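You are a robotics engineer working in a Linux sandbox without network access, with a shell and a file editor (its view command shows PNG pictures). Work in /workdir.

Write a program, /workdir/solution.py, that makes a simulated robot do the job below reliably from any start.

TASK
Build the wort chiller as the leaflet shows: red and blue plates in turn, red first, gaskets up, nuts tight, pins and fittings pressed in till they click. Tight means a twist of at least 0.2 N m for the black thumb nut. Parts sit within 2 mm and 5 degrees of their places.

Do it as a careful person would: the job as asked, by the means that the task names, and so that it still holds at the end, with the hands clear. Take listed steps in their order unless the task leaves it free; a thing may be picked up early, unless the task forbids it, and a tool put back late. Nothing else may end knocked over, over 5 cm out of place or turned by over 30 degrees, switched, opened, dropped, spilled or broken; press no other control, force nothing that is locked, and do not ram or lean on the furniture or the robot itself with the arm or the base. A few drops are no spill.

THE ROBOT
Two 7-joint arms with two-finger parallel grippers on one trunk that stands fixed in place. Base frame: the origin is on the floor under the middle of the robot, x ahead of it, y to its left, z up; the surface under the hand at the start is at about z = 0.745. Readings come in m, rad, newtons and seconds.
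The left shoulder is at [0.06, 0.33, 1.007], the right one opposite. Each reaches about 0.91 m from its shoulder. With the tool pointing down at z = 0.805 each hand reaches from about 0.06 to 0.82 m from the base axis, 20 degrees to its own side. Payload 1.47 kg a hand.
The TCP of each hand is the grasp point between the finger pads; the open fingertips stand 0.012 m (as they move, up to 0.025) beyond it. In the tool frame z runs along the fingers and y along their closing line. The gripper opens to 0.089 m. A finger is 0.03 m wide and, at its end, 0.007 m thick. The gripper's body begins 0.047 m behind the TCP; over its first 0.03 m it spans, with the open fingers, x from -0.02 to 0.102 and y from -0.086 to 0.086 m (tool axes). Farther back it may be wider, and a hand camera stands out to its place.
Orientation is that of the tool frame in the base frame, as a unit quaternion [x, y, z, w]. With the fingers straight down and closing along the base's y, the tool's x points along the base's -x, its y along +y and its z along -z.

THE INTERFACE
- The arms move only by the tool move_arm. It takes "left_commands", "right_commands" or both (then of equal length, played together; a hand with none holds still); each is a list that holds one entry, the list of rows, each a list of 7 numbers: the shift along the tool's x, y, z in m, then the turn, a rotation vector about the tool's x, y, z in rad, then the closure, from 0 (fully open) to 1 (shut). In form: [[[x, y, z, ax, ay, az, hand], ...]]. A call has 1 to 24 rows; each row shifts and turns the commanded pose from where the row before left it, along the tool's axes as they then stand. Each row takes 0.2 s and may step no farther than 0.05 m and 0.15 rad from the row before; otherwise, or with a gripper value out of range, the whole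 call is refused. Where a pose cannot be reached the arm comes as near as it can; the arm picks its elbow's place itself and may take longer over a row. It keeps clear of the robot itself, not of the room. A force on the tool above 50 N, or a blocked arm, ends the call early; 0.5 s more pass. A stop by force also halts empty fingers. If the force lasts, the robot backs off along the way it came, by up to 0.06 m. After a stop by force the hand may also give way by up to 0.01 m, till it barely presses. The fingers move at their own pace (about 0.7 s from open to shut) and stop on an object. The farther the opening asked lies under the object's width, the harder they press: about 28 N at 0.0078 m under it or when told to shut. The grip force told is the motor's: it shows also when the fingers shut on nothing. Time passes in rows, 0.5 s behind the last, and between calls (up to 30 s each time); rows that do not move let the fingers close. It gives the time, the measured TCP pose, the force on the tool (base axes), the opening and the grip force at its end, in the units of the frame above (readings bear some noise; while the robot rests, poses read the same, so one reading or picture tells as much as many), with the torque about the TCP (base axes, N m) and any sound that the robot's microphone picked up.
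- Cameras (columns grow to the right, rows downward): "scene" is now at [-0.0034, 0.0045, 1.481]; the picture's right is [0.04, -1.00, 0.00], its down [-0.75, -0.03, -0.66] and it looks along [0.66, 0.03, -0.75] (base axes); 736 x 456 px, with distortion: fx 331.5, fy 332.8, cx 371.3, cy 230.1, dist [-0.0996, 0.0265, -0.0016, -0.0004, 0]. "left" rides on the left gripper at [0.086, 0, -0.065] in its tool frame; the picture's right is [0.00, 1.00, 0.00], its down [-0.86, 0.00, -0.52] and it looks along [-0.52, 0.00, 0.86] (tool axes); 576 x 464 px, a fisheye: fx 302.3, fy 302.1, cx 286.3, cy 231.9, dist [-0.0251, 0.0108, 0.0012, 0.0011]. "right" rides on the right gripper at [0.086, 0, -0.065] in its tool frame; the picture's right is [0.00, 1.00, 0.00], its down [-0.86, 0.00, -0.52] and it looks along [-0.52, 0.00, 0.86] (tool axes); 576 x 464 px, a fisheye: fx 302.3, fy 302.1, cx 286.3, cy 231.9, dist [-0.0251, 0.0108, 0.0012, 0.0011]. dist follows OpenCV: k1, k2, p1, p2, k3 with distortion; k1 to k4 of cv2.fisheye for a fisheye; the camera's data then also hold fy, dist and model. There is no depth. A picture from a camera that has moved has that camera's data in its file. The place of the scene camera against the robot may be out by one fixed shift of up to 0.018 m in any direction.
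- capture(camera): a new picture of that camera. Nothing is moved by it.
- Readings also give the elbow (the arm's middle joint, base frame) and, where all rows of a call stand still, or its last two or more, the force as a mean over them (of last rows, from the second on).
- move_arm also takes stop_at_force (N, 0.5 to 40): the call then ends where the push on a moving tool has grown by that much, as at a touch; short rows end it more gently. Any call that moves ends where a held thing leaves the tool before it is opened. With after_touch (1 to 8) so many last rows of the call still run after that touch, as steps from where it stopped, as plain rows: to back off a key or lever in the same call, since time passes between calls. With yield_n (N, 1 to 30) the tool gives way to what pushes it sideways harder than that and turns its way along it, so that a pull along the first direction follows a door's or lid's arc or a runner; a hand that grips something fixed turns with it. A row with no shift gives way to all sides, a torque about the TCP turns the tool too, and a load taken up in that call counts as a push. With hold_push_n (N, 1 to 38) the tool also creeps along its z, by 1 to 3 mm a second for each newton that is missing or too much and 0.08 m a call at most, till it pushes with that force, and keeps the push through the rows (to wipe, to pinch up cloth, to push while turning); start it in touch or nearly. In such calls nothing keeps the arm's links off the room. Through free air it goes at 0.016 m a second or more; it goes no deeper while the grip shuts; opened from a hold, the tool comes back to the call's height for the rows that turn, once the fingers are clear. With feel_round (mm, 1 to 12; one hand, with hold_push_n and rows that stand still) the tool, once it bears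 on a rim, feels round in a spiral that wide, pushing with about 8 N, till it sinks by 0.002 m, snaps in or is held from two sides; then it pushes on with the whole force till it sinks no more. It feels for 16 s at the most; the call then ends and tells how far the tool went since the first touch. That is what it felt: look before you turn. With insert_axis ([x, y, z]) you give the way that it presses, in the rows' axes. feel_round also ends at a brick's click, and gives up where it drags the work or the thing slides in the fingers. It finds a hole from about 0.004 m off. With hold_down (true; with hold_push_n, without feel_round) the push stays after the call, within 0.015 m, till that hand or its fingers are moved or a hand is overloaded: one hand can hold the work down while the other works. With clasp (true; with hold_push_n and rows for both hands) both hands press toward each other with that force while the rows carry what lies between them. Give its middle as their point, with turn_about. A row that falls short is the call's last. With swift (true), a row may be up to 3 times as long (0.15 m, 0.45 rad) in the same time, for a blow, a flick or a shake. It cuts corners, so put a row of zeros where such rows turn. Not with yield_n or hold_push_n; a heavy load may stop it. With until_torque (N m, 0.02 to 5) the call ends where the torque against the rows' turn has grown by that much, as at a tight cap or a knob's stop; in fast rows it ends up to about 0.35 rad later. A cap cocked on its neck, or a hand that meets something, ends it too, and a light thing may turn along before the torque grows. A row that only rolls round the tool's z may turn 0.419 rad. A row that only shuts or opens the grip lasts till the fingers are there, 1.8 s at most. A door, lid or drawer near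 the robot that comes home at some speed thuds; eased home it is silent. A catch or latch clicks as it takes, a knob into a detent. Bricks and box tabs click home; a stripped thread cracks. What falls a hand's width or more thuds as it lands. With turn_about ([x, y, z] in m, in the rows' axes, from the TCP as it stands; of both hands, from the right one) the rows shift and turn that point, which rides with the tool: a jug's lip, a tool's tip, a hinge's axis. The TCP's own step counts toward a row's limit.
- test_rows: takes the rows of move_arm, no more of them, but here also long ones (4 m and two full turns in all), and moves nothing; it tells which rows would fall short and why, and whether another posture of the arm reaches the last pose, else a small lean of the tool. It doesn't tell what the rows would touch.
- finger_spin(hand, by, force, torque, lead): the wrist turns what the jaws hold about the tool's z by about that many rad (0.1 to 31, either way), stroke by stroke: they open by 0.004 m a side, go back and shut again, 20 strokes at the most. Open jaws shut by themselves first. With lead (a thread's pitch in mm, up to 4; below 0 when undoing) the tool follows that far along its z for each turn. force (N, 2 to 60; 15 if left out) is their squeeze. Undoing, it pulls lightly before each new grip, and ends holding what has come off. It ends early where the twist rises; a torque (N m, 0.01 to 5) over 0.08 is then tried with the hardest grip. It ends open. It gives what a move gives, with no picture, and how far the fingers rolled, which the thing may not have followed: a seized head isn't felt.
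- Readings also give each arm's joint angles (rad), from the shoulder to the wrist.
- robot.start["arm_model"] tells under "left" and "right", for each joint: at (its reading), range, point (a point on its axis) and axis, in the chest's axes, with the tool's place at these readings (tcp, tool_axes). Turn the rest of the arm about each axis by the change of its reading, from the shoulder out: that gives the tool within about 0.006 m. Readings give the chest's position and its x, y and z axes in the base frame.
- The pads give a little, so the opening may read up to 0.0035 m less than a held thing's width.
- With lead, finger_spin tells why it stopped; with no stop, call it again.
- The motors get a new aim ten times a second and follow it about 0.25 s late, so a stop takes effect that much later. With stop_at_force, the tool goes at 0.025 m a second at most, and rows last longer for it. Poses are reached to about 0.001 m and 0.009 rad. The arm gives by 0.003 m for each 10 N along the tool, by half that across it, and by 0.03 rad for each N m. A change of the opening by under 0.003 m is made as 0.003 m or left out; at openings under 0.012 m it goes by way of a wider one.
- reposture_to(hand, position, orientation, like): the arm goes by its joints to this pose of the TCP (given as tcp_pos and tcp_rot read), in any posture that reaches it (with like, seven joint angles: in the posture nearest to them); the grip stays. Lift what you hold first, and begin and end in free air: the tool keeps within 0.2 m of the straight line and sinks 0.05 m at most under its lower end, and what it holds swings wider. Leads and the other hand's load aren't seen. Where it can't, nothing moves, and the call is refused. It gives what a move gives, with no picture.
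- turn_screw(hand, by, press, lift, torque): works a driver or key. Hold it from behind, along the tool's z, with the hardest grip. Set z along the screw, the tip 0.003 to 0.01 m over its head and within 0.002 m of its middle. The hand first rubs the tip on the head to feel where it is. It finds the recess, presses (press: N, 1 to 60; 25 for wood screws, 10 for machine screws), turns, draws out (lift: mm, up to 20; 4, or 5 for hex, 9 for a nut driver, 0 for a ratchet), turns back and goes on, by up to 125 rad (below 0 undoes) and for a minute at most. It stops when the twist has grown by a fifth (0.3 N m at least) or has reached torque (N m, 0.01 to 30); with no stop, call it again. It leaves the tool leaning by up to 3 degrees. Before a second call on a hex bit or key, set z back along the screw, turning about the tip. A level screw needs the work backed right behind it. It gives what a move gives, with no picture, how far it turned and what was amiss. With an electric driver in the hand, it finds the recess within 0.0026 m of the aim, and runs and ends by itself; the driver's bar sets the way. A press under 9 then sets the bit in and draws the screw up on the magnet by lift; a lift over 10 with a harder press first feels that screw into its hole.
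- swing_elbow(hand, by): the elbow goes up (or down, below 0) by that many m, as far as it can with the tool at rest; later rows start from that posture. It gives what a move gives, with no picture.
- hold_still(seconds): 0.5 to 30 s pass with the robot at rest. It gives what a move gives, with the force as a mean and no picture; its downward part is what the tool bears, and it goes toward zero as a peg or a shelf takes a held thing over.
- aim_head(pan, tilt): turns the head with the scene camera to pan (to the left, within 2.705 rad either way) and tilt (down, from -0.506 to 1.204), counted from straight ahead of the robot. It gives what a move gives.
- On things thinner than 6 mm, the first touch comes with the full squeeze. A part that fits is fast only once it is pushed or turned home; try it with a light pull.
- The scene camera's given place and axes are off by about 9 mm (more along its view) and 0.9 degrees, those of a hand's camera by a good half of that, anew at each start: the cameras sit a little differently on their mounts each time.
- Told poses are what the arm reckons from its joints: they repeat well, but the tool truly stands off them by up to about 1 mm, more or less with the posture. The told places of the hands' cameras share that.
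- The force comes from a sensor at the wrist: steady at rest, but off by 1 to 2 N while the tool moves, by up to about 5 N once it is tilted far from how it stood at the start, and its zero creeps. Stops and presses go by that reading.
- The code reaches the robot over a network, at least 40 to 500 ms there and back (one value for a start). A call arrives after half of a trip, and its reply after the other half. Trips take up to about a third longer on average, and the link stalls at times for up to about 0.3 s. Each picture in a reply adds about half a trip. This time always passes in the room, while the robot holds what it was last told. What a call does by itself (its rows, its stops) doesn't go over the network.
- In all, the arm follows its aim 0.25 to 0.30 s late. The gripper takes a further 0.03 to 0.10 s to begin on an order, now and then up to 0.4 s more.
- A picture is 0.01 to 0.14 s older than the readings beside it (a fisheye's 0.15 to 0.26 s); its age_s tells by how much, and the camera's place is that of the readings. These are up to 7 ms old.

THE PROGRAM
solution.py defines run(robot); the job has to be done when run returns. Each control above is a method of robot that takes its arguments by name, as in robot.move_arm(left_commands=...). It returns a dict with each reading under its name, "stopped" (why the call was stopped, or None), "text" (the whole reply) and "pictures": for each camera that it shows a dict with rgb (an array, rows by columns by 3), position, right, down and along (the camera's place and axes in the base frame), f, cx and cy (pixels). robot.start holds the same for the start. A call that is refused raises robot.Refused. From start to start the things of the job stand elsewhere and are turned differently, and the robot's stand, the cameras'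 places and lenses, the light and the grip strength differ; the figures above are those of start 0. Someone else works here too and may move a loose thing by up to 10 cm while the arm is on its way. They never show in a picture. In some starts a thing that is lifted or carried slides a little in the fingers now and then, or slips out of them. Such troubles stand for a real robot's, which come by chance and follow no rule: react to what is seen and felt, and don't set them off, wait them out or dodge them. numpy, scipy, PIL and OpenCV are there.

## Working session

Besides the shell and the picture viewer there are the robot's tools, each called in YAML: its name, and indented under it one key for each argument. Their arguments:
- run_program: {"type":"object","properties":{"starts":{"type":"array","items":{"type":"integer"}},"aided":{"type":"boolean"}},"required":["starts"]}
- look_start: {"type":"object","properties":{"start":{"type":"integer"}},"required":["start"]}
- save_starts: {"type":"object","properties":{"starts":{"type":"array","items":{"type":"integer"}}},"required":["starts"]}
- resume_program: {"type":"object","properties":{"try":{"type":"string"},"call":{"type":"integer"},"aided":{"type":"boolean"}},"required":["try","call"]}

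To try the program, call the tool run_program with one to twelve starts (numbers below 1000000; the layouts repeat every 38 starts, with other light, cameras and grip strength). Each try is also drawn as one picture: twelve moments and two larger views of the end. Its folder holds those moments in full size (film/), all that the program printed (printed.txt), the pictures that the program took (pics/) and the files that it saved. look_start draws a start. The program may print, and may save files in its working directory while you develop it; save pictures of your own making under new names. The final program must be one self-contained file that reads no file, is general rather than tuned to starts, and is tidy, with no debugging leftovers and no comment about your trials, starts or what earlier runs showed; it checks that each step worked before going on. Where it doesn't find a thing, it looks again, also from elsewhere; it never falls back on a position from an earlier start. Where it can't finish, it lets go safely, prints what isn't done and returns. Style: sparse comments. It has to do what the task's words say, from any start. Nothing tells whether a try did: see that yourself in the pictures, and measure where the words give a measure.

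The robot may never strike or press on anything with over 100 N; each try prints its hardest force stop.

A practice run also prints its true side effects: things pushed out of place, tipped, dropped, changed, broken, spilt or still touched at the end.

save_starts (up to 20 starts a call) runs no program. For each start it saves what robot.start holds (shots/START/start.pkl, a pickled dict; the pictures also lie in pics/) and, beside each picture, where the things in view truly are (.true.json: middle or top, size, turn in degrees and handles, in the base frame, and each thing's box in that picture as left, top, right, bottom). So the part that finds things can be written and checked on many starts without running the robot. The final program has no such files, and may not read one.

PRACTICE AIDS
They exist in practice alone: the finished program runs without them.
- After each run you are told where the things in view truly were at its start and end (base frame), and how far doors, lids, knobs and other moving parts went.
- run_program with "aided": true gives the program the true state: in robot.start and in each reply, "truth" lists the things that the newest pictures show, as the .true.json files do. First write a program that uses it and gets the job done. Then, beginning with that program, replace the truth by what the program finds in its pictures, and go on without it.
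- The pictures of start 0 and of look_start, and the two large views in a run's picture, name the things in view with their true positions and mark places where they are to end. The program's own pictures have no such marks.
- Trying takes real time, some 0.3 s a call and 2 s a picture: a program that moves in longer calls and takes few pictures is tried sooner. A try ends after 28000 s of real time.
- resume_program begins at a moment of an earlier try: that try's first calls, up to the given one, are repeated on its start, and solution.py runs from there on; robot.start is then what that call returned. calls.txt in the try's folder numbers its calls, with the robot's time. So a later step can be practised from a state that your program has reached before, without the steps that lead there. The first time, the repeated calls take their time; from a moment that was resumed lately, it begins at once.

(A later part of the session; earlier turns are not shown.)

```bash
cd /workdir/dev; cat lib1.py; cat t4.py; cat mont.py; cat ../layouts.txt | cut -c1-260
```

```text
import time, pickle
import numpy as np, cv2
from scipy.spatial.transform import Rotation as Rot
np.set_printoptions(precision=4, suppress=True, linewidth=160)
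pi = np.pi
def wrap(a): return (a + pi) % (2*pi) - pi
def rotv(v): return cv2.Rodrigues(np.asarray(v, float))[0]
def logr(R): return Rot.from_matrix(R).as_rotvec()
def rz(a): return rotv([0, 0, a])
def tool(az, lean=0.):
    """camera side toward az; fingers lean toward the camera side"""
    return rz(az) @ rotv([0, -lean, 0]) @ np.diag([1., -1, -1])

class Kin:
    def __init__(s, m, chest):
        s.at = np.array(m['at']); s.lim = np.array(m['range'])
        s.pt = np.array(m['point']) + chest; s.ax = np.array(m['axis']); s.ax /= np.linalg.norm(s.ax, axis=1)[:, None]
        s.tcp = np.array(m['tcp']) + chest; s.R = np.array(m['tool_axes']).T
    def fk(s, q):
        R, t = np.eye(3), np.zeros(3); P, A = [], []
        for i in range(7):
            P.append(R @ s.pt[i] + t); A.append(R @ s.ax[i])
            Ri = rotv(s.ax[i]*(q[i] - s.at[i]))
            t = t + R @ (s.pt[i] - Ri @ s.pt[i]); R = R @ Ri
        return R @ s.tcp + t, R @ s.R, np.array(P), np.array(A)
    def ik(s, p, R, q, swing=0., n=60):
        q = np.array(q, float)
        for _ in range(n):
            t, Q, P, A = s.fk(q)
            e = np.r_[p - t, 0.3*logr(R @ Q.T), 0.1*(swing - q[2])]
            J = np.vstack([np.cross(A, t - P).T, 0.3*A.T, 0.1*np.eye(7)[2]])
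            d = np.linalg.solve(J.T @ J + 1e-4*np.eye(7), J.T @ e)
            q += d*min(1, 0.3/np.abs(d).max())
            if np.abs(d).max() < 1e-4: break
        return q, np.linalg.norm(e[:6])

class Arm:
    def __init__(s, robot, side):
        s.r, s.side = robot, side
        s.kin = Kin(robot.start['arm_model'][side], np.array(robot.start['chest position']))
        s.read(robot.start); s.g = 0.
    def read(s, r):
        s.last = r
        s.p = np.array(r[s.side + '_tcp_pos']); s.R = Rot.from_quat(r[s.side + '_tcp_rot']).as_matrix()
        s.q = np.array(r[s.side + '_joint angles']); s.gap = r[s.side + '_finger_gap']; s.f = np.array(r[s.side + '_contact_force'])
        return r
    def send(s, rows, **kw):
        return s.read(s.r.move_arm(**{s.side + '_commands': [[[float(v) for v in r] for r in rows]]}, **kw))
    def azl(s, R):
        az = np.arctan2(-R[0, 1], R[1, 1]) + pi
        return wrap(az)
    def go(s, p, R=None, g=None, step=0.045, **kw):
        p = np.array(p, float); R = s.R if R is None else R; g = s.g if g is None else g
        rv = logr(s.R.T @ R)
        sign = 1 if s.side == 'right' else -1
        S = s.kin.pt[0]
        phi = np.arctan2(*(p - S)[1::-1])
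        want = sign*wrap(phi - s.azl(R))
        # split in swing and roll
        z = s.R.T @ R[:, 2]; ax = np.cross([0, 0, 1], z); sw = ax/(np.linalg.norm(ax) + 1e-12)*np.arccos(np.clip(z[2], -1, 1))
        roll = logr(rotv(sw).T @ s.R.T @ R)[2]
        if abs(roll) > 0.5 or abs(want - s.q[6]) > 2.5:
            roll += 2*pi*np.round((sign*(want - s.q[6]) - roll)/(2*pi))
        n = int(max(1, np.ceil(np.linalg.norm(p - s.p)/step), np.ceil(np.hypot(roll, np.linalg.norm(sw))/0.14)))
        Rs = [s.R @ rotv(sw*i/n) @ rz(roll*i/n) for i in range(n + 1)]
        rows = [[*(Rs[i].T @ (p - s.p)/n), *logr(Rs[i].T @ Rs[i+1]), g] for i in range(n)]
        s.g = g
        for i in range(0, n, 24):
            r = s.send(rows[i:i+24], **kw)
            if r['stopped']: break
        e = p - s.p
        print(s.side, 'go', p, 'err mm', e*1000, 'mrad', logr(R @ s.R.T)*1000, 'q', s.q, r['stopped'], r['time_s'])
        if np.linalg.norm(e) > 0.004 and not kw: print(r['text'][:300], '...', r['text'][-300:])
        return r
    def snap(s):
        c = dict(s.r.capture(camera=s.side)['pictures'][s.side])
        c.update(tcp=s.p.copy(), R=s.R.copy(), gap=s.gap, q=s.q.copy(), side=s.side)
        return c
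from dv import *
S=pickle.load(open('../runs/005_start0/shots.pkl','rb'))
G={'left':([79.041,-2.532,-63.025],[-6.242,-4.302,1.8]),'right':([88.965,-2.008,-65.707],[0.754,-8.461,-10.058])}
M={k:Pose(np.array(a)*MM,NOM.R@exp_rot(np.array(b)*MM)) for k,(a,b) in G.items()}
pickle.dump({k:(m.p,m.R) for k,m in M.items()},open('mount0.pkl','wb'))
def fing(x,v):
    y,z=v.gap/2/MM,fingertip(v.gap)/MM; sh=[]
    for k in (1,-1):
        sh+=[Solid(BLACK,0,k*(y+(x[0]+2)/2),z-36,z-3,16,(x[0]-2)/2),Solid(BLACK,0,k*(y+(x[0]+2)/2),z-36,z-x[1],15,(x[0]-2)/2),
             Solid(BLACK,0,k*(y+1+x[2]),z-36,z-x[3],x[4],1),
             Solid(HAND,0,k*(y+20),z-70,z-30,22,21,traced=False),Solid(HAND,0,k*(y+10),z-40,z-9,9,3,traced=False)]
    return sh
for side in M:
    V=[oldview(c,M[side]) for c in S if c['side']==side]
    regress(fing,[7,1.5,0,2,14.5],[(v,Part('fingers',v.tool,fing([7,1.5,0,2,14.5],v))) for v in V],[],[],bias=False)
W=truth(0); V=[oldview(c,M[c['side']]) for c in S]
def near(p,d=0.22): return [v for v in V if norm(v.pose.p-p.pose.p)<d and v.inside(v.project(p.pose.p),30)]
def go(kind,fn,x0,parts,d=0.22,**k):
    print(kind); pairs=[(v,p) for p in parts for v in near(p,d)]
    vs=list({id(v):v for v,_ in pairs}.values())
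    F=[Freedom(p.pose,[2,2,.01,.01,.01,1],[(p,'pose')]) for p in parts]+[Freedom(v.tool,[.3,.3,.2,.08,.08,.08],[(v,'tool')]) for v in vs]
    regress(fn,x0,pairs,W,F,**k); print([(np.round(p.pose.p*1000,1),round(np.degrees(p.pose.yaw),2)) for p in parts],len(pairs))
    for f in F[len(parts):]: f.x*=0; f.apply()
    return pairs
K=lambda k:[p for p in W if p.kind==k]
go('base h,a,b,pinx,r,sx,sy,top,rs',lambda x,v:[Solid(STEEL,0,0,0,x[0],x[1],x[2]),hole(x[3],0,x[0],x[4]),hole(-x[3],0,x[0],x[4])]+[Solid(WHITE,x[5]*i,x[6]*j,x[0],x[7],x[8]) for i,j in CORNERS],[22,100,50,65,4.4,82,34,88,3],K('base'))
def cov(x,v):
    sh=[Solid(STEEL,0,0,0,x[0],100,50),Solid(STEEL,0,0,x[0],x[1],x[2]),hole(0,0,x[1],x[3]),hole(x[4],0,x[0],x[5]),hole(-x[4],0,x[0],x[5])]
    for i,j in CORNERS: sh+=[hole(x[6]*i,x[7]*j,x[0],x[8]),Solid(RED if i==j else BLUE,x[9]*i,x[10]*j,x[0],x[0]+.4,x[11]),Solid(HAND,x[9]*i,x[10]*j,x[0],x[12]-.1,5.6,traced=False),hole(x[9]*i,x[10]*j,x[12],x[13])]
    return sh
go('cover h,boss,rb,rh,pinx,r,sx,sy,r,px,py,r,spig,r',cov,[6,34,11,4,65,5,82,34,4.2,42,13.5,11,18,2.7],K('cover'),prior=3)
go('nut z0,z1,r,r0,rh',lambda x,v:[Solid(BLACK,0,0,x[0],x[1],x[2]),Solid(BLACK,0,0,0,x[0],x[3]),hole(0,0,x[1],x[4])],[5,16,11.8,8,3.1],K('nut'),bias=False)
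Ho=Part('holder',flat(0.627,0.274,0.745,np.radians(-88))); W.append(Ho)
go('holder h,a,b',lambda x,v:[Solid(WOOD,0,0,0,x[0],x[1],x[2])],[25,75,20],[Ho],prior=3,reaches=(8,6,4,2.5,2.5))
go('pin top,r,top2,r2',lambda x,v:[Solid(BRASS,0,0,1.5,x[0],x[1]),Solid(BRASS,0,0,0,x[2],x[3])],[54.5,4,56,2.5],K('pin'),bias=False)
print([Ho.pose.inv()(p.pose.p)*1000 for p in K('pin')])
Th=Part('thermometer',Ho.pose@flat(0.055,0,0.028)); W.append(Th)
go('therm z0,z1,r,r2',lambda x,v:[Solid(STEEL,0,0,x[0],x[1],x[2]),Solid(WHITE,0,0,x[1],x[1]+.2,x[3])],[0,12,16,15],[Th],prior=3,bias=False)
print(Ho.pose.inv()(Th.pose.p)*1000)
Fi=Part('red fitting',flat(0.6205,0.4173,0.745)); W.append(Fi)
go('fit h,r,h2,r2,top,rh',lambda x,v:[Solid(RED,0,0,0,x[0],x[1]),Solid(RED,0,0,0,x[2],x[3]),Solid(HAND,0,0,20,x[4]-.1,5,traced=False),hole(0,0,x[4],x[5])],[19,9,21,7.5,36,2.5],[Fi],prior=3,bias=False,reaches=(8,6,4,2.5,2.5))
mont([draw(V[k],[Trace(V[k],p,W) for p in W if 'plate' not in p.kind]) for k in (19,22,26,36)],2,scale=0.8)
import cv2, numpy as np
def mont(ims, cols, path='/workdir/pics/m.png', labels=None, scale=1):
    out=[]
    h=max(i.shape[0] for i in ims); w=max(i.shape[1] for i in ims)
    for k,im in enumerate(ims):
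        if im.ndim==2: im=np.dstack([im]*3)
        c=np.zeros((h,w,3),np.uint8); c[:im.shape[0],:im.shape[1]]=np.clip(im,0,255)
        if scale!=1: c=cv2.resize(c,None,fx=scale,fy=scale,interpolation=cv2.INTER_CUBIC if scale>1 else cv2.INTER_AREA)
        if labels is not None: cv2.putText(c,str(labels[k]),(4,16),0,0.55,(255,255,0),2)
        out.append(c)
    while len(out)%cols: out.append(out[0]*0)
    cv2.imwrite(path,np.vstack([np.hstack(out[i:i+cols]) for i in range(0,len(out),cols)])[...,::-1])
from lib0 import project, rays, on_plane
def ortho(c, o, ex, ey, xr, yr, res=0.0002, grid=0.01):
    xs=np.arange(xr[0],xr[1],res); ys=np.arange(yr[1],yr[0],-res)
    X,Y=np.meshgrid(xs,ys)
    P=np.asarray(o)+X[...,None]*np.asarray(ex)+Y[...,None]*np.asarray(ey)
    uv=project(c,P.reshape(-1,3)).reshape(*X.shape,2).astype(np.float32)
    im=cv2.remap(np.ascontiguousarray(c['rgb']),uv[...,0],uv[...,1],cv2.INTER_CUBIC)
    if grid:
        for gx in np.arange(np.ceil(xr[0]/grid),xr[1]/grid)*grid:
            for gy in np.arange(np.ceil(yr[0]/grid),yr[1]/grid)*grid:
                u,v=int(round((gx-xr[0])/res)),int(round((yr[1]-gy)/res))
                cv2.drawMarker(im,(u,v),(0,255,0) if abs(gx)>1e-6 and abs(gy)>1e-6 else (255,0,255),cv2.MARKER_CROSS,5)
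    return im
def top(c,x,y,z,yaw,xr,yr,**k):
    a=np.radians(yaw)
    return ortho(c,[x,y,z],[np.cos(a),np.sin(a),0],[-np.sin(a),np.cos(a),0],xr,yr,**k)
def side(c,x,y,z,xr,yr,**k):
    d=np.array([x,y,0])-c['position']*[1,1,0]; d/=np.linalg.norm(d)
    return ortho(c,[x,y,z],[d[1],-d[0],0],[0,0,1],xr,yr,**k)
--- 0 [0.3653, 0.3891, 1.0986] [0.564, -0.0443, 1.0221] [-0.0001, 0.0001, 1.0069] [0.045, 0.848]
   black thumb nut [((0.562, 0.339, 0.753), -92.0), ((0.563, 0.263, 0.753), -113.0), ((0.538, 0.097, 0.753), -91.0), ((0.582, 0.149, 0.753), -84.0)]
   blue chiller plate [((0.597, -0.16, 0.762), 1.0), ((0.767, 0.298, 0.762), 5.0), ((0.602, -0.415, 0.762), 1.0), ((0.754, 0.467, 0.762), 5.0)]
   brass guide pin [((0.625, 0.329, 0.779), -88.0), ((0.627, 0.274, 0.779), -88.0)]
   chiller base [((0.676, 0.007, 0.789), -75.0)]
   chiller cover plate [((0.783, -0.25, 0.762), -96.0)]
   red chiller plate [((0.774, 0.213, 0.762), 5.0), ((0.76, 0.383, 0.762), 5.0), ((0.6, -0.33, 0.762), 1.0), ((0.598, -0.245, 0.762), 1.0)]
--- 1 [0.4283, 0.319, 1.0678] [0.4606, -0.0449, 1.0016] [-0.0, -0.0, 1.0071] [0.014, 0.822]
   black thumb nut [((0.66, 0.341, 0.753), -108.0), ((0.548, 0.295, 0.753), -71.0), ((0.572, 0.242, 0.753), -110.0), ((0.554, 0.176, 0.753), -120.0)]
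   blue chiller plate [((0.609, -0.187, 0.762), -2.0), ((0.772, 0.267, 0.762), -5.0), ((0.599, -0.442, 0.762), -2.0), ((0.785, 0.437, 0.762), -5.0)]
   brass guide pin [((0.645, 0.262, 0.779), -88.0), ((0.647, 0.207, 0.779), -88.0)]
   chiller base [((0.653, -0.009, 0.789), -90.0)]
   chiller cover plate [((0.778, -0.254, 0.762), -85.0)]
   red chiller plate [((0.765, 0.183, 0.762), -5.0), ((0.779, 0.352, 0.762), -5.0), ((0.602, -0.357, 0.762), -2.0), ((0.606, -0.272, 0.762), -2.0)]
--- 2 [0.3988, 0.3553, 1.077] [0.3883, -0.0502, 1.0617] [-0.0, 0.0, 1.007] [0.009, 0.85]
   black thumb nut [((0.587, 0.321, 0.753), -78.0), ((0.583, 0.271, 0.753), -96.0), ((0.578, 0.217, 0.753), -77.0), ((0.55, 0.127, 0.753), -118.0)]
   blue chiller plate [((0.633, -0.186, 0.762), -1.0), ((0.766, 0.275, 0.762), -2.0), ((0.628, -0.441, 0.762), -1.0), ((0.772, 0.445, 0.762), -2.0)]
   brass guide pin [((0.641, 0.337, 0.779), -91.0), ((0.641, 0.282, 0.779), -91.0)]
   chiller base [((0.65, -0.004, 0.789), -86.0)]
   chiller cover plate [((0.79, -0.221, 0.762), -91.0)]
   red chiller plate [((0.762, 0.19, 0.762), -2.0), ((0.769, 0.36, 0.762), -2.0), ((0.63, -0.356, 0.762), -1.0), ((0.632, -0.271, 0.762), -1.0)]
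--- 3 [0.4037, 0.3497, 1.0738] [0.4626, 0.0147, 1.039] [0.0, -0.0002, 1.007] [-0.099, 0.853]
   black thumb nut [((0.56, 0.348, 0.753), -87.0), ((0.547, 0.262, 0.753), -73.0), ((0.567, 0.219, 0.753), -90.0), ((0.54, 0.157, 0.753), -89.0)]
   blue chiller plate [((0.627, -0.186, 0.762), 0.0), ((0.77, 0.286, 0.762), -7.0), ((0.628, -0.441, 0.762), 0.0), ((0.791, 0.455, 0.762), -7.0)]
   brass guide pin [((0.635, 0.295, 0.779), -98.0), ((0.628, 0.241, 0.779), -98.0)]
   chiller base [((0.665, 0.005, 0.789), -122.0)]
   chiller cover plate [((0.781, -0.253, 0.762), -91.0)]
   red chiller plate [((0.76, 0.202, 0.762), -7.0), ((0.78, 0.371, 0.762), -7.0), ((0.628, -0.356, 0.762), 0.0), ((0.628, -0.271, 0.762), 0.0)]
--- 4 [0.3504, 0.3961, 1.0985] [0.5002, 0.023, 1.0188] [-0.0001, 0.0, 1.0069] [0.037, 0.838]
   black thumb nut [((0.546, 0.339, 0.753), -103.0), ((0.547, 0.274, 0.753), -99.0), ((0.555, 0.214, 0.753), -83.0), ((0.547, 0.109, 0.753), -95.0)]
   blue chiller plate [((0.62, -0.177, 0.762), -2.0), ((0.767, 0.301, 0.762), -4.0), ((0.612, -0.431, 0.762), -2.0), ((0.778, 0.47, 0.762), -4.0)]
   brass guide pin [((0.63, 0.301, 0.779), -95.0), ((0.626, 0.246, 0.779), -95.0)]
   chiller base [((0.659, -0.006, 0.789), -85.0)]
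   chiller cover plate [((0.786, -0.245, 0.762), -93.0)]
   red chiller plate [((0.761, 0.216, 0.762), -4.0), ((0.772, 0.386, 0.762), -4.0), ((0.614, -0.346, 0.762), -2.0), ((0.617, -0.261, 0.762), -2.0)]
--- 5 [0.3499, 0.4031, 1.0985] [0.5163, 0.0243, 1.0] [0.0, -0.0001, 1.0071] [-0.014, 0.864]
   black thumb nut [((0.537, 0.352, 0.753), -84.0), ((0.554, 0.264, 0.753), -91.0), ((0.538, 0.214, 0.753), -80.0), ((0.561, 0.161, 0.753), -100.0)]
   blue chiller plate [((0.585, -0.189, 0.762), 9.0), ((0.766, 0.296, 0.762), 7.0), ((0.627, -0.441, 0.762), 9.0), ((0.746, 0.465, 0.762), 7.0)]
   brass guide pin [((0.622, 0.337, 0.779), -90.0), ((0.623, 0.282, 0.779), -90.0)]
   chiller base [((0.599, 0.018, 0.789), -95.0)]
   chiller cover plate [((0.797, -0.226, 0.762), -93.0)]
   red chiller plate [((0.776, 0.212, 0.762), 7.0), ((0.756, 0.38, 0.762), 7.0), ((0.613, -0.357, 0.762), 9.0), ((0.599, -0.273, 0.762), 9.0)]
--- 6 [0.3695, 0.388, 1.0986] [0.4583, -0.0664, 1.0012] [0.0, 0.0001, 1.007] [-0.009, 0.845]
   black thumb nut [((0.567, 0.347, 0.753), -72.0), ((0.636, 0.335, 0.753), -61.0), ((0.56, 0.23, 0.753), -79.0), ((0.564, 0.152, 0.753), -75.0)]
   blue chiller plate [((0.594, -0.179, 0.762), 6.0), ((0.758, 0.282, 0.762), 6.0), ((0.62, -0.432, 0.762), 6.0), ((0.74, 0.451, 0.762), 6.0)]
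   brass guide pin [((0.637, 0.264, 0.779), -98.0), ((0.63, 0.21, 0.779), -98.0)]
   chiller base [((0.637, 0.004, 0.789), -114.0)]
   chiller cover plate [((0.773, -0.266, 0.762), -99.0)]
   red chiller plate [((0.767, 0.197, 0.762), 6.0), ((0.749, 0.366, 0.762), 6.0), ((0.611, -0.348, 0.762), 6.0), ((0.603, -0.263, 0.762), 6.0)]
--- 7 [0.3598, 0.3996, 1.0981] [0.5027, -0.0231, 1.0198] [-0.0001, 0.0, 1.0071] [0.012, 0.845]
   black thumb nut [((0.544, 0.34, 0.753), -79.0), ((0.553, 0.278, 0.753), -89.0), ((0.558, 0.214, 0.753), -79.0), ((0.54, 0.088, 0.753), -100.0)]
   blue chiller plate [((0.599, -0.146, 0.762), 10.0), ((0.785, 0.259, 0.762), 3.0), ((0.642, -0.398, 0.762), 10.0), ((0.776, 0.429, 0.762), 3.0)]
   brass guide pin [((0.636, 0.319, 0.779), -87.0), ((0.639, 0.264, 0.779), -87.0)]
   chiller base [((0.63, 0.02, 0.789), -91.0)]
   chiller cover plate [((0.808, -0.245, 0.762), -87.0)]
   red chiller plate [((0.79, 0.174, 0.762), 3.0), ((0.78, 0.344, 0.762), 3.0), ((0.628, -0.314, 0.762), 10.0), ((0.613, -0.23, 0.762), 10.0)]
--- 8 [0.3559, 0.4048, 1.0988] [0.3885, -0.0485, 1.0863] [-0.0001, -0.0001, 1.0071] [-0.059, 0.871]
< truncated lines 209-272 >
....0), ((0.687, 0.069, 0.753), -76.0)]
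   blue chiller plate [((0.616, -0.164, 0.762), 8.0), ((0.77, 0.271, 0.762), -7.0), ((0.65, -0.417, 0.762), 8.0), ((0.79, 0.44, 0.762), -7.0)]
   brass guide pin [((0.639, 0.304, 0.779), -91.0), ((0.638, 0.249, 0.779), -91.0)]
   chiller base [((0.597, 0.021, 0.789), -93.0)]
   chiller cover plate [((0.803, -0.259, 0.762), -81.0)]
   red chiller plate [((0.76, 0.186, 0.762), -7.0), ((0.78, 0.355, 0.762), -7.0), ((0.639, -0.332, 0.762), 8.0), ((0.627, -0.248, 0.762), 8.0)]
--- 18 [0.3576, 0.387, 1.0897] [0.4627, 0.0016, 1.026] [-0.0001, 0.0, 1.0071] [-0.019, 0.833]
   black thumb nut [((0.57, 0.346, 0.753), -84.0), ((0.546, 0.303, 0.753), -90.0), ((0.565, 0.214, 0.753), -97.0), ((0.572, 0.168, 0.753), -83.0)]
   blue chiller plate [((0.617, -0.195, 0.762), 0.0), ((0.768, 0.28, 0.762), 0.0), ((0.616, -0.45, 0.762), 0.0), ((0.768, 0.45, 0.762), 0.0)]
   brass guide pin [((0.643, 0.269, 0.779), -97.0), ((0.636, 0.215, 0.779), -97.0)]
   chiller base [((0.663, 0.0, 0.789), -53.0)]
   chiller cover plate [((0.793, -0.277, 0.762), -93.0)]
   red chiller plate [((0.768, 0.195, 0.762), 0.0), ((0.768, 0.365, 0.762), 0.0), ((0.617, -0.365, 0.762), 0.0), ((0.617, -0.28, 0.762), 0.0)]
--- 19 [0.493, 0.4094, 1.0115] [0.4623, 0.0187, 1.0715] [0.0, -0.0001, 1.0068] [0.086, 0.838]
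   black thumb nut [((0.55, 0.321, 0.753), -82.0), ((0.545, 0.265, 0.753), -106.0), ((0.566, 0.204, 0.753), -77.0), ((0.55, 0.15, 0.753), -93.0)]
   blue chiller plate [((0.606, -0.19, 0.762), 8.0), ((0.778, 0.295, 0.762), 4.0), ((0.642, -0.442, 0.762), 8.0), ((0.767, 0.465, 0.762), 4.0)]
   brass guide pin [((0.659, 0.302, 0.779), -109.0), ((0.642, 0.25, 0.779), -109.0)]
   chiller base [((0.634, 0.009, 0.789), -101.0)]
   chiller cover plate [((0.794, -0.22, 0.762), -94.0)]
   red chiller plate [((0.783, 0.21, 0.762), 4.0), ((0.772, 0.38, 0.762), 4.0), ((0.63, -0.358, 0.762), 8.0), ((0.618, -0.274, 0.762), 8.0)]
--- 20 [0.4742, 0.4386, 1.0687] [0.3893, -0.0406, 1.0896] [-0.0001, 0.0002, 1.0069] [-0.012, 0.841]
   black thumb nut [((0.553, 0.346, 0.753), -120.0), ((0.544, 0.302, 0.753), -95.0), ((0.545, 0.242, 0.753), -86.0), ((0.579, 0.159, 0.753), -92.0)]
   blue chiller plate [((0.611, -0.195, 0.762), -6.0), ((0.765, 0.288, 0.762), 5.0), ((0.586, -0.449, 0.762), -6.0), ((0.75, 0.457, 0.762), 5.0)]
   brass guide pin [((0.637, 0.27, 0.779), -89.0), ((0.637, 0.215, 0.779), -89.0)]
   chiller base [((0.596, 0.023, 0.789), -91.0)]
   chiller cover plate [((0.795, -0.242, 0.762), -103.0)]
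   red chiller plate [((0.772, 0.203, 0.762), 5.0), ((0.757, 0.373, 0.762), 5.0), ((0.594, -0.364, 0.762), -6.0), ((0.603, -0.279, 0.762), -6.0)]
--- 21 [0.3763, 0.3786, 1.0679] [0.4625, -0.0012, 1.0186] [0.0, 0.0, 1.0068] [-0.047, 0.84]
   black thumb nut [((0.567, 0.348, 0.753), -80.0), ((0.572, 0.275, 0.753), -64.0), ((0.562, 0.22, 0.753), -89.0), ((0.556, 0.172, 0.753), -62.0)]
   blue chiller plate [((0.623, -0.174, 0.762), 1.0), ((0.771, 0.306, 0.762), 0.0), ((0.626, -0.428, 0.762), 1.0), ((0.772, 0.476, 0.762), 0.0)]
   brass guide pin [((0.651, 0.287, 0.779), -90.0), ((0.652, 0.232, 0.779), -90.0)]
   chiller base [((0.613, 0.0, 0.789), -88.0)]
   chiller cover plate [((0.81, -0.134, 0.762), -94.0)]
   red chiller plate [((0.77, 0.221, 0.762), 0.0), ((0.771, 0.391, 0.762), 0.0), ((0.625, -0.344, 0.762), 1.0), ((0.624, -0.259, 0.762), 1.0)]
--- 22 [0.3879, 0.3019, 1.0751] [0.3871, -0.0584, 1.0884] [-0.0002, 0.0, 1.0069] [0.077, 0.817]
   black thumb nut [((0.59, 0.345, 0.753), -96.0), ((0.552, 0.298, 0.753), -81.0), ((0.59, 0.217, 0.753), -110.0), ((0.543, 0.158, 0.753), -79.0)]
   blue chiller plate [((0.624, -0.159, 0.762), 6.0), ((0.77, 0.243, 0.762), 0.0), ((0.652, -0.413, 0.762), 6.0), ((0.769, 0.413, 0.762), 0.0)]
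   brass guide pin [((0.651, 0.273, 0.779), -88.0), ((0.653, 0.218, 0.779), -88.0)]
   chiller base [((0.615, 0.009, 0.789), -96.0)]
   chiller cover plate [((0.801, -0.246, 0.762), -85.0)]
   red chiller plate [((0.77, 0.158, 0.762), 0.0), ((0.77, 0.328, 0.762), 0.0), ((0.643, -0.328, 0.762), 6.0), ((0.633, -0.244, 0.762), 6.0)]
--- 23 [0.449, 0.3827, 1.013] [0.4626, -0.001, 1.0736] [0.0001, -0.0, 1.007] [-0.021, 0.833]
   black thumb nut [((0.566, 0.334, 0.753), -111.0), ((0.545, 0.265, 0.753), -101.0), ((0.545, 0.215, 0.753), -101.0), ((0.633, 0.144, 0.753), -89.0)]
   blue chiller plate [((0.606, -0.169, 0.762), -5.0), ((0.762, 0.261, 0.762), 0.0), ((0.583, -0.423, 0.762), -5.0), ((0.762, 0.431, 0.762), 0.0)]
   brass guide pin [((0.628, 0.302, 0.779), -91.0), ((0.627, 0.247, 0.779), -91.0)]
   chiller base [((0.651, 0.007, 0.789), -81.0)]
   chiller cover plate [((0.788, -0.228, 0.762), -75.0)]
   red chiller plate [((0.762, 0.176, 0.762), 0.0), ((0.762, 0.346, 0.762), 0.0), ((0.591, -0.339, 0.762), -5.0), ((0.598, -0.254, 0.762), -5.0)]
--- 24 [0.4752, 0.408, 1.0644] [0.4991, -0.0164, 1.0318] [0.0001, -0.0001, 1.0071] [0.031, 0.827]
   black thumb nut [((0.571, 0.339, 0.753), -116.0), ((0.57, 0.287, 0.753), -74.0), ((0.553, 0.219, 0.753), -72.0), ((0.558, 0.164, 0.753), -100.0)]
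   blue chiller plate [((0.584, -0.191, 0.762), 5.0), ((0.759, 0.295, 0.762), 0.0), ((0.606, -0.445, 0.762), 5.0), ((0.76, 0.465, 0.762), 0.0)]
   brass guide pin [((0.629, 0.287, 0.779), -90.0), ((0.629, 0.232, 0.779), -90.0)]
   chiller base [((0.597, 0.026, 0.789), -88.0)]
   chiller cover plate [((0.771, -0.229, 0.762), -90.0)]
   red chiller plate [((0.759, 0.21, 0.762), 0.0), ((0.759, 0.38, 0.762), 0.0), ((0.598, -0.361, 0.762), 5.0), ((0.591, -0.276, 0.762), 5.0)]
--- 25 [0.481, 0.3751, 1.0115] [0.4571, -0.0735, 1.0023] [-0.0002, 0.0, 1.0069] [-0.07, 0.836]
   black thumb nut [((0.563, 0.342, 0.753), -86.0), ((0.568, 0.271, 0.753), -103.0), ((0.535, 0.221, 0.753), -93.0), ((0.554, 0.111, 0.753), -112.0)]
   blue chiller plate [((0.588, -0.192, 0.762), 0.0), ((0.772, 0.281, 0.762), 6.0), ((0.589, -0.447, 0.762), 0.0), ((0.753, 0.45, 0.762), 6.0)]
   brass guide pin [((0.628, 0.274, 0.779), -91.0), ((0.627, 0.219, 0.779), -91.0)]
   chiller base [((0.673, 0.007, 0.789), -85.0)]
   chiller cover plate [((0.776, -0.292, 0.762), -90.0)]
   red chiller plate [((0.781, 0.196, 0.762), 6.0), ((0.762, 0.365, 0.762), 6.0), ((0.589, -0.362, 0.762), 0.0), ((0.588, -0.277, 0.762), 0.0)]
--- 26 [0.3568, 0.3971, 1.0985] [0.5091, -0.0318, 1.04] [-0.0002, -0.0001, 1.0069] [0.04, 0.859]
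   black thumb nut [((0.598, 0.329, 0.753), -110.0), ((0.539, 0.32, 0.753), -89.0), ((0.573, 0.246, 0.753), -100.0), ((0.54, 0.082, 0.753), -80.0)]
   blue chiller plate [((0.579, -0.187, 0.762), 2.0), ((0.756, 0.267, 0.762), 1.0), ((0.588, -0.441, 0.762), 2.0), ((0.754, 0.437, 0.762), 1.0)]
   brass guide pin [((0.628, 0.26, 0.779), -85.0), ((0.633, 0.206, 0.779), -85.0)]
   chiller base [((0.645, 0.007, 0.789), -97.0)]
   chiller cover plate [((0.766, -0.266, 0.762), -82.0)]
   red chiller plate [((0.758, 0.182, 0.762), 1.0), ((0.755, 0.352, 0.762), 1.0), ((0.585, -0.356, 0.762), 2.0), ((0.582, -0.272, 0.762), 2.0)]
--- 27 [0.4376, 0.431, 1.0763] [0.4599, -0.0516, 1.0212] [-0.0, 0.0001, 1.0069] [0.051, 0.819]
   black thumb nut [((0.58, 0.343, 0.753), -93.0), ((0.554, 0.281, 0.753), -73.0), ((0.557, 0.233, 0.753), -96.0), ((0.558, 0.094, 0.753), -91.0)]
   blue chiller plate [((0.643, -0.187, 0.762), -5.0), ((0.776, 0.301, 0.762), -5.0), ((0.622, -0.441, 0.762), -5.0), ((0.79, 0.47, 0.762), -5.0)]
   brass guide pin [((0.633, 0.292, 0.779), -81.0), ((0.642, 0.237, 0.779), -81.0)]
   chiller base [((0.659, 0.018, 0.789), -83.0)]
   chiller cover plate [((0.793, -0.263, 0.762), -95.0)]
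   red chiller plate [((0.768, 0.216, 0.762), -5.0), ((0.783, 0.386, 0.762), -5.0), ((0.629, -0.357, 0.762), -5.0), ((0.636, -0.272, 0.762), -5.0)]
--- 28 [0.4504, 0.4491, 1.0982] [0.4625, 0.0166, 1.0015] [-0.0002, 0.0001, 1.007] [-0.012, 0.845]
   black thumb nut [((0.594, 0.345, 0.753), -76.0), ((0.537, 0.275, 0.753), -86.0), ((0.546, 0.213, 0.753), -78.0), ((0.544, 0.147, 0.753), -93.0)]
   blue chiller plate [((0.604, -0.177, 0.762), 5.0), ((0.772, 0.29, 0.762), 5.0), ((0.625, -0.431, 0.762), 5.0), ((0.757, 0.46, 0.762), 5.0)]
   brass guide pin [((0.627, 0.275, 0.779), -91.0), ((0.626, 0.22, 0.779), -91.0)]
   chiller base [((0.617, 0.008, 0.789), -79.0)]
   chiller cover plate [((0.791, -0.281, 0.762), -87.0)]
   red chiller plate [((0.78, 0.206, 0.762), 5.0), ((0.765, 0.375, 0.762), 5.0), ((0.618, -0.346, 0.762), 5.0), ((0.611, -0.262, 0.762), 5.0)]
--- 29 [0.4371, 0.3544, 0.9922] [0.3907, -0.0319, 1.0815] [-0.0, 0.0001, 1.007] [0.003, 0.838]
   black thumb nut [((0.564, 0.321, 0.753), -74.0), ((0.544, 0.266, 0.753), -86.0), ((0.575, 0.202, 0.753), -97.0), ((0.576, 0.16, 0.753), -87.0)]
   blue chiller plate [((0.592, -0.16, 0.762), -1.0), ((0.77, 0.21, 0.762), -5.0), ((0.585, -0.415, 0.762), -1.0), ((0.784, 0.379, 0.762), -5.0)]
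   brass guide pin [((0.631, 0.303, 0.779), -86.0), ((0.635, 0.248, 0.779), -86.0)]
   chiller base [((0.591, 0.002, 0.789), -89.0)]
   chiller cover plate [((0.78, -0.199, 0.762), -112.0)]
   red chiller plate [((0.763, 0.125, 0.762), -5.0), ((0.777, 0.295, 0.762), -5.0), ((0.587, -0.33, 0.762), -1.0), ((0.589, -0.245, 0.762), -1.0)]
--- 30 [0.3509, 0.4024, 1.0984] [0.461, -0.0382, 1.0292] [0.0, 0.0001, 1.0071] [0.033, 0.853]
   black thumb nut [((0.554, 0.345, 0.753), -85.0), ((0.555, 0.295, 0.753), -92.0), ((0.56, 0.204, 0.753), -103.0), ((0.55, 0.084, 0.753), -66.0)]
   blue chiller plate [((0.593, -0.184, 0.762), 2.0), ((0.778, 0.281, 0.762), 0.0), ((0.599, -0.439, 0.762), 2.0), ((0.778, 0.451, 0.762), 0.0)]
   brass guide pin [((0.619, 0.312, 0.779), -89.0), ((0.62, 0.257, 0.779), -89.0)]
   chiller base [((0.678, 0.006, 0.789), -83.0)]
   chiller cover plate [((0.774, -0.239, 0.762), -106.0)]
   red chiller plate [((0.778, 0.196, 0.762), 0.0), ((0.778, 0.366, 0.762), 0.0), ((0.597, -0.354, 0.762), 2.0), ((0.595, -0.269, 0.762), 2.0)]
--- 31 [0.4488, 0.4133, 1.0067] [0.3907, -0.0251, 1.0893] [0.0001, -0.0001, 1.007] [-0.01, 0.843]
   black thumb nut [((0.555, 0.333, 0.753), -76.0), ((0.539, 0.267, 0.753), -88.0), ((0.54, 0.205, 0.753), -90.0), ((0.567, 0.161, 0.753), -90.0)]
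   blue chiller plate [((0.634, -0.19, 0.762), 0.0), ((0.761, 0.291, 0.762), 5.0), ((0.635, -0.445, 0.762), 0.0), ((0.747, 0.46, 0.762), 5.0)]
   brass guide pin [((0.63, 0.298, 0.779), -86.0), ((0.633, 0.243, 0.779), -86.0)]
   chiller base [((0.619, 0.014, 0.789), -120.0)]
   chiller cover plate [((0.8, -0.229, 0.762), -91.0)]
   red chiller plate [((0.768, 0.206, 0.762), 5.0), ((0.754, 0.376, 0.762), 5.0), ((0.635, -0.36, 0.762), 0.0), ((0.634, -0.275, 0.762), 0.0)]
--- 32 [0.356, 0.3979, 1.0993] [0.4623, 0.0165, 1.0027] [-0.0001, -0.0002, 1.0071] [0.093, 0.864]
   black thumb nut [((0.589, 0.325, 0.753), -75.0), ((0.554, 0.271, 0.753), -53.0), ((0.584, 0.204, 0.753), -83.0), ((0.568, 0.159, 0.753), -76.0)]
   blue chiller plate [((0.637, -0.17, 0.762), -9.0), ((0.774, 0.212, 0.762), -4.0), ((0.598, -0.422, 0.762), -9.0), ((0.786, 0.381, 0.762), -4.0)]
   brass guide pin [((0.658, 0.31, 0.779), -96.0), ((0.652, 0.255, 0.779), -96.0)]
   chiller base [((0.592, 0.016, 0.789), -93.0)]
   chiller cover plate [((0.796, -0.183, 0.762), -82.0)]
   red chiller plate [((0.768, 0.127, 0.762), -4.0), ((0.78, 0.296, 0.762), -4.0), ((0.611, -0.338, 0.762), -9.0), ((0.624, -0.254, 0.762), -9.0)]
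--- 33 [0.4102, 0.342, 1.052] [0.5327, -0.0739, 1.0273] [0.0, 0.0002, 1.0068] [-0.003, 0.81]
   black thumb nut [((0.57, 0.342, 0.753), -106.0), ((0.587, 0.281, 0.753), -99.0), ((0.57, 0.227, 0.753), -100.0), ((0.553, 0.098, 0.753), -79.0)]
   blue chiller plate [((0.617, -0.186, 0.762), 0.0), ((0.768, 0.281, 0.762), -5.0), ((0.619, -0.441, 0.762), 0.0), ((0.782, 0.451, 0.762), -5.0)]
   brass guide pin [((0.639, 0.275, 0.779), -88.0), ((0.641, 0.22, 0.779), -88.0)]
   chiller base [((0.69, 0.009, 0.789), -111.0)]
   chiller cover plate [((0.794, -0.249, 0.762), -82.0)]
   red chiller plate [((0.76, 0.197, 0.762), -5.0), ((0.775, 0.366, 0.762), -5.0), ((0.618, -0.356, 0.762), 0.0), ((0.618, -0.271, 0.762), 0.0)]
--- 34 [0.4435, 0.401, 0.9998] [0.5348, 0.0037, 1.0267] [-0.0001, 0.0001, 1.0068] [-0.014, 0.836]
   black thumb nut [((0.627, 0.328, 0.753), -71.0), ((0.566, 0.324, 0.753), -96.0), ((0.539, 0.219, 0.753), -85.0), ((0.535, 0.146, 0.753), -86.0)]
   blue chiller plate [((0.637, -0.197, 0.762), 2.0), ((0.766, 0.277, 0.762), 0.0), ((0.647, -0.452, 0.762), 2.0), ((0.766, 0.447, 0.762), 0.0)]
   brass guide pin [((0.623, 0.271, 0.779), -92.0), ((0.621, 0.216, 0.779), -92.0)]
   chiller base [((0.683, 0.012, 0.789), -95.0)]
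   chiller cover plate [((0.793, -0.269, 0.762), -86.0)]
   red chiller plate [((0.766, 0.192, 0.762), 0.0), ((0.766, 0.362, 0.762), 0.0), ((0.644, -0.367, 0.762), 2.0), ((0.641, -0.282, 0.762), 2.0)]
--- 35 [0.3614, 0.3935, 1.0986] [0.4623, 0.021, 1.0953] [-0.0001, -0.0001, 1.0072] [-0.012, 0.86]
   black thumb nut [((0.581, 0.339, 0.753), -114.0), ((0.568, 0.294, 0.753), -87.0), ((0.581, 0.253, 0.753), -97.0), ((0.55, 0.159, 0.753), -96.0)]
   blue chiller plate [((0.622, -0.18, 0.762), 6.0), ((0.778, 0.263, 0.762), -10.0), ((0.648, -0.434, 0.762), 6.0), ((0.806, 0.43, 0.762), -10.0)]
   brass guide pin [((0.636, 0.302, 0.779), -89.0), ((0.637, 0.247, 0.779), -89.0)]
   chiller base [((0.609, 0.004, 0.789), -82.0)]
   chiller cover plate [((0.8, -0.205, 0.762), -84.0)]
   red chiller plate [((0.764, 0.179, 0.762), -10.0), ((0.792, 0.347, 0.762), -10.0), ((0.639, -0.35, 0.762), 6.0), ((0.63, -0.265, 0.762), 6.0)]
--- 36 [0.4047, 0.348, 1.0811] [0.4624, -0.0137, 1.073] [-0.0001, 0.0001, 1.007] [0.045, 0.826]
   black thumb nut [((0.562, 0.341, 0.753), -99.0), ((0.573, 0.299, 0.753), -94.0), ((0.553, 0.206, 0.753), -107.0), ((0.537, 0.103, 0.753), -79.0)]
   blue chiller plate [((0.613, -0.18, 0.762), -6.0), ((0.763, 0.273, 0.762), -5.0), ((0.587, -0.434, 0.762), -6.0), ((0.778, 0.442, 0.762), -5.0)]
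   brass guide pin [((0.635, 0.331, 0.779), -95.0), ((0.631, 0.276, 0.779), -95.0)]
   chiller base [((0.666, 0.013, 0.789), -63.0)]
   chiller cover plate [((0.792, -0.285, 0.762), -102.0)]
   red chiller plate [((0.756, 0.188, 0.762), -5.0), ((0.771, 0.358, 0.762), -5.0), ((0.595, -0.35, 0.762), -6.0), ((0.604, -0.265, 0.762), -6.0)]
--- 37 [0.38, 0.3529, 1.0952] [0.3891, -0.0435, 1.0492] [0.0, -0.0001, 1.007] [0.005, 0.838]
   black thumb nut [((0.538, 0.329, 0.753), -95.0), ((0.535, 0.27, 0.753), -95.0), ((0.555, 0.224, 0.753), -103.0), ((0.541, 0.139, 0.753), -76.0)]
   blue chiller plate [((0.629, -0.162, 0.762), 0.0), ((0.765, 0.302, 0.762), 4.0), ((0.629, -0.417, 0.762), 0.0), ((0.753, 0.472, 0.762), 4.0)]
   brass guide pin [((0.634, 0.291, 0.779), -97.0), ((0.627, 0.236, 0.779), -97.0)]
   chiller base [((0.664, 0.022, 0.789), -94.0)]
   chiller cover plate [((0.796, -0.245, 0.762), -97.0)]
   red chiller plate [((0.771, 0.217, 0.762), 4.0), ((0.759, 0.387, 0.762), 4.0), ((0.629, -0.332, 0.762), 0.0), ((0.629, -0.247, 0.762), 0.0)]
```

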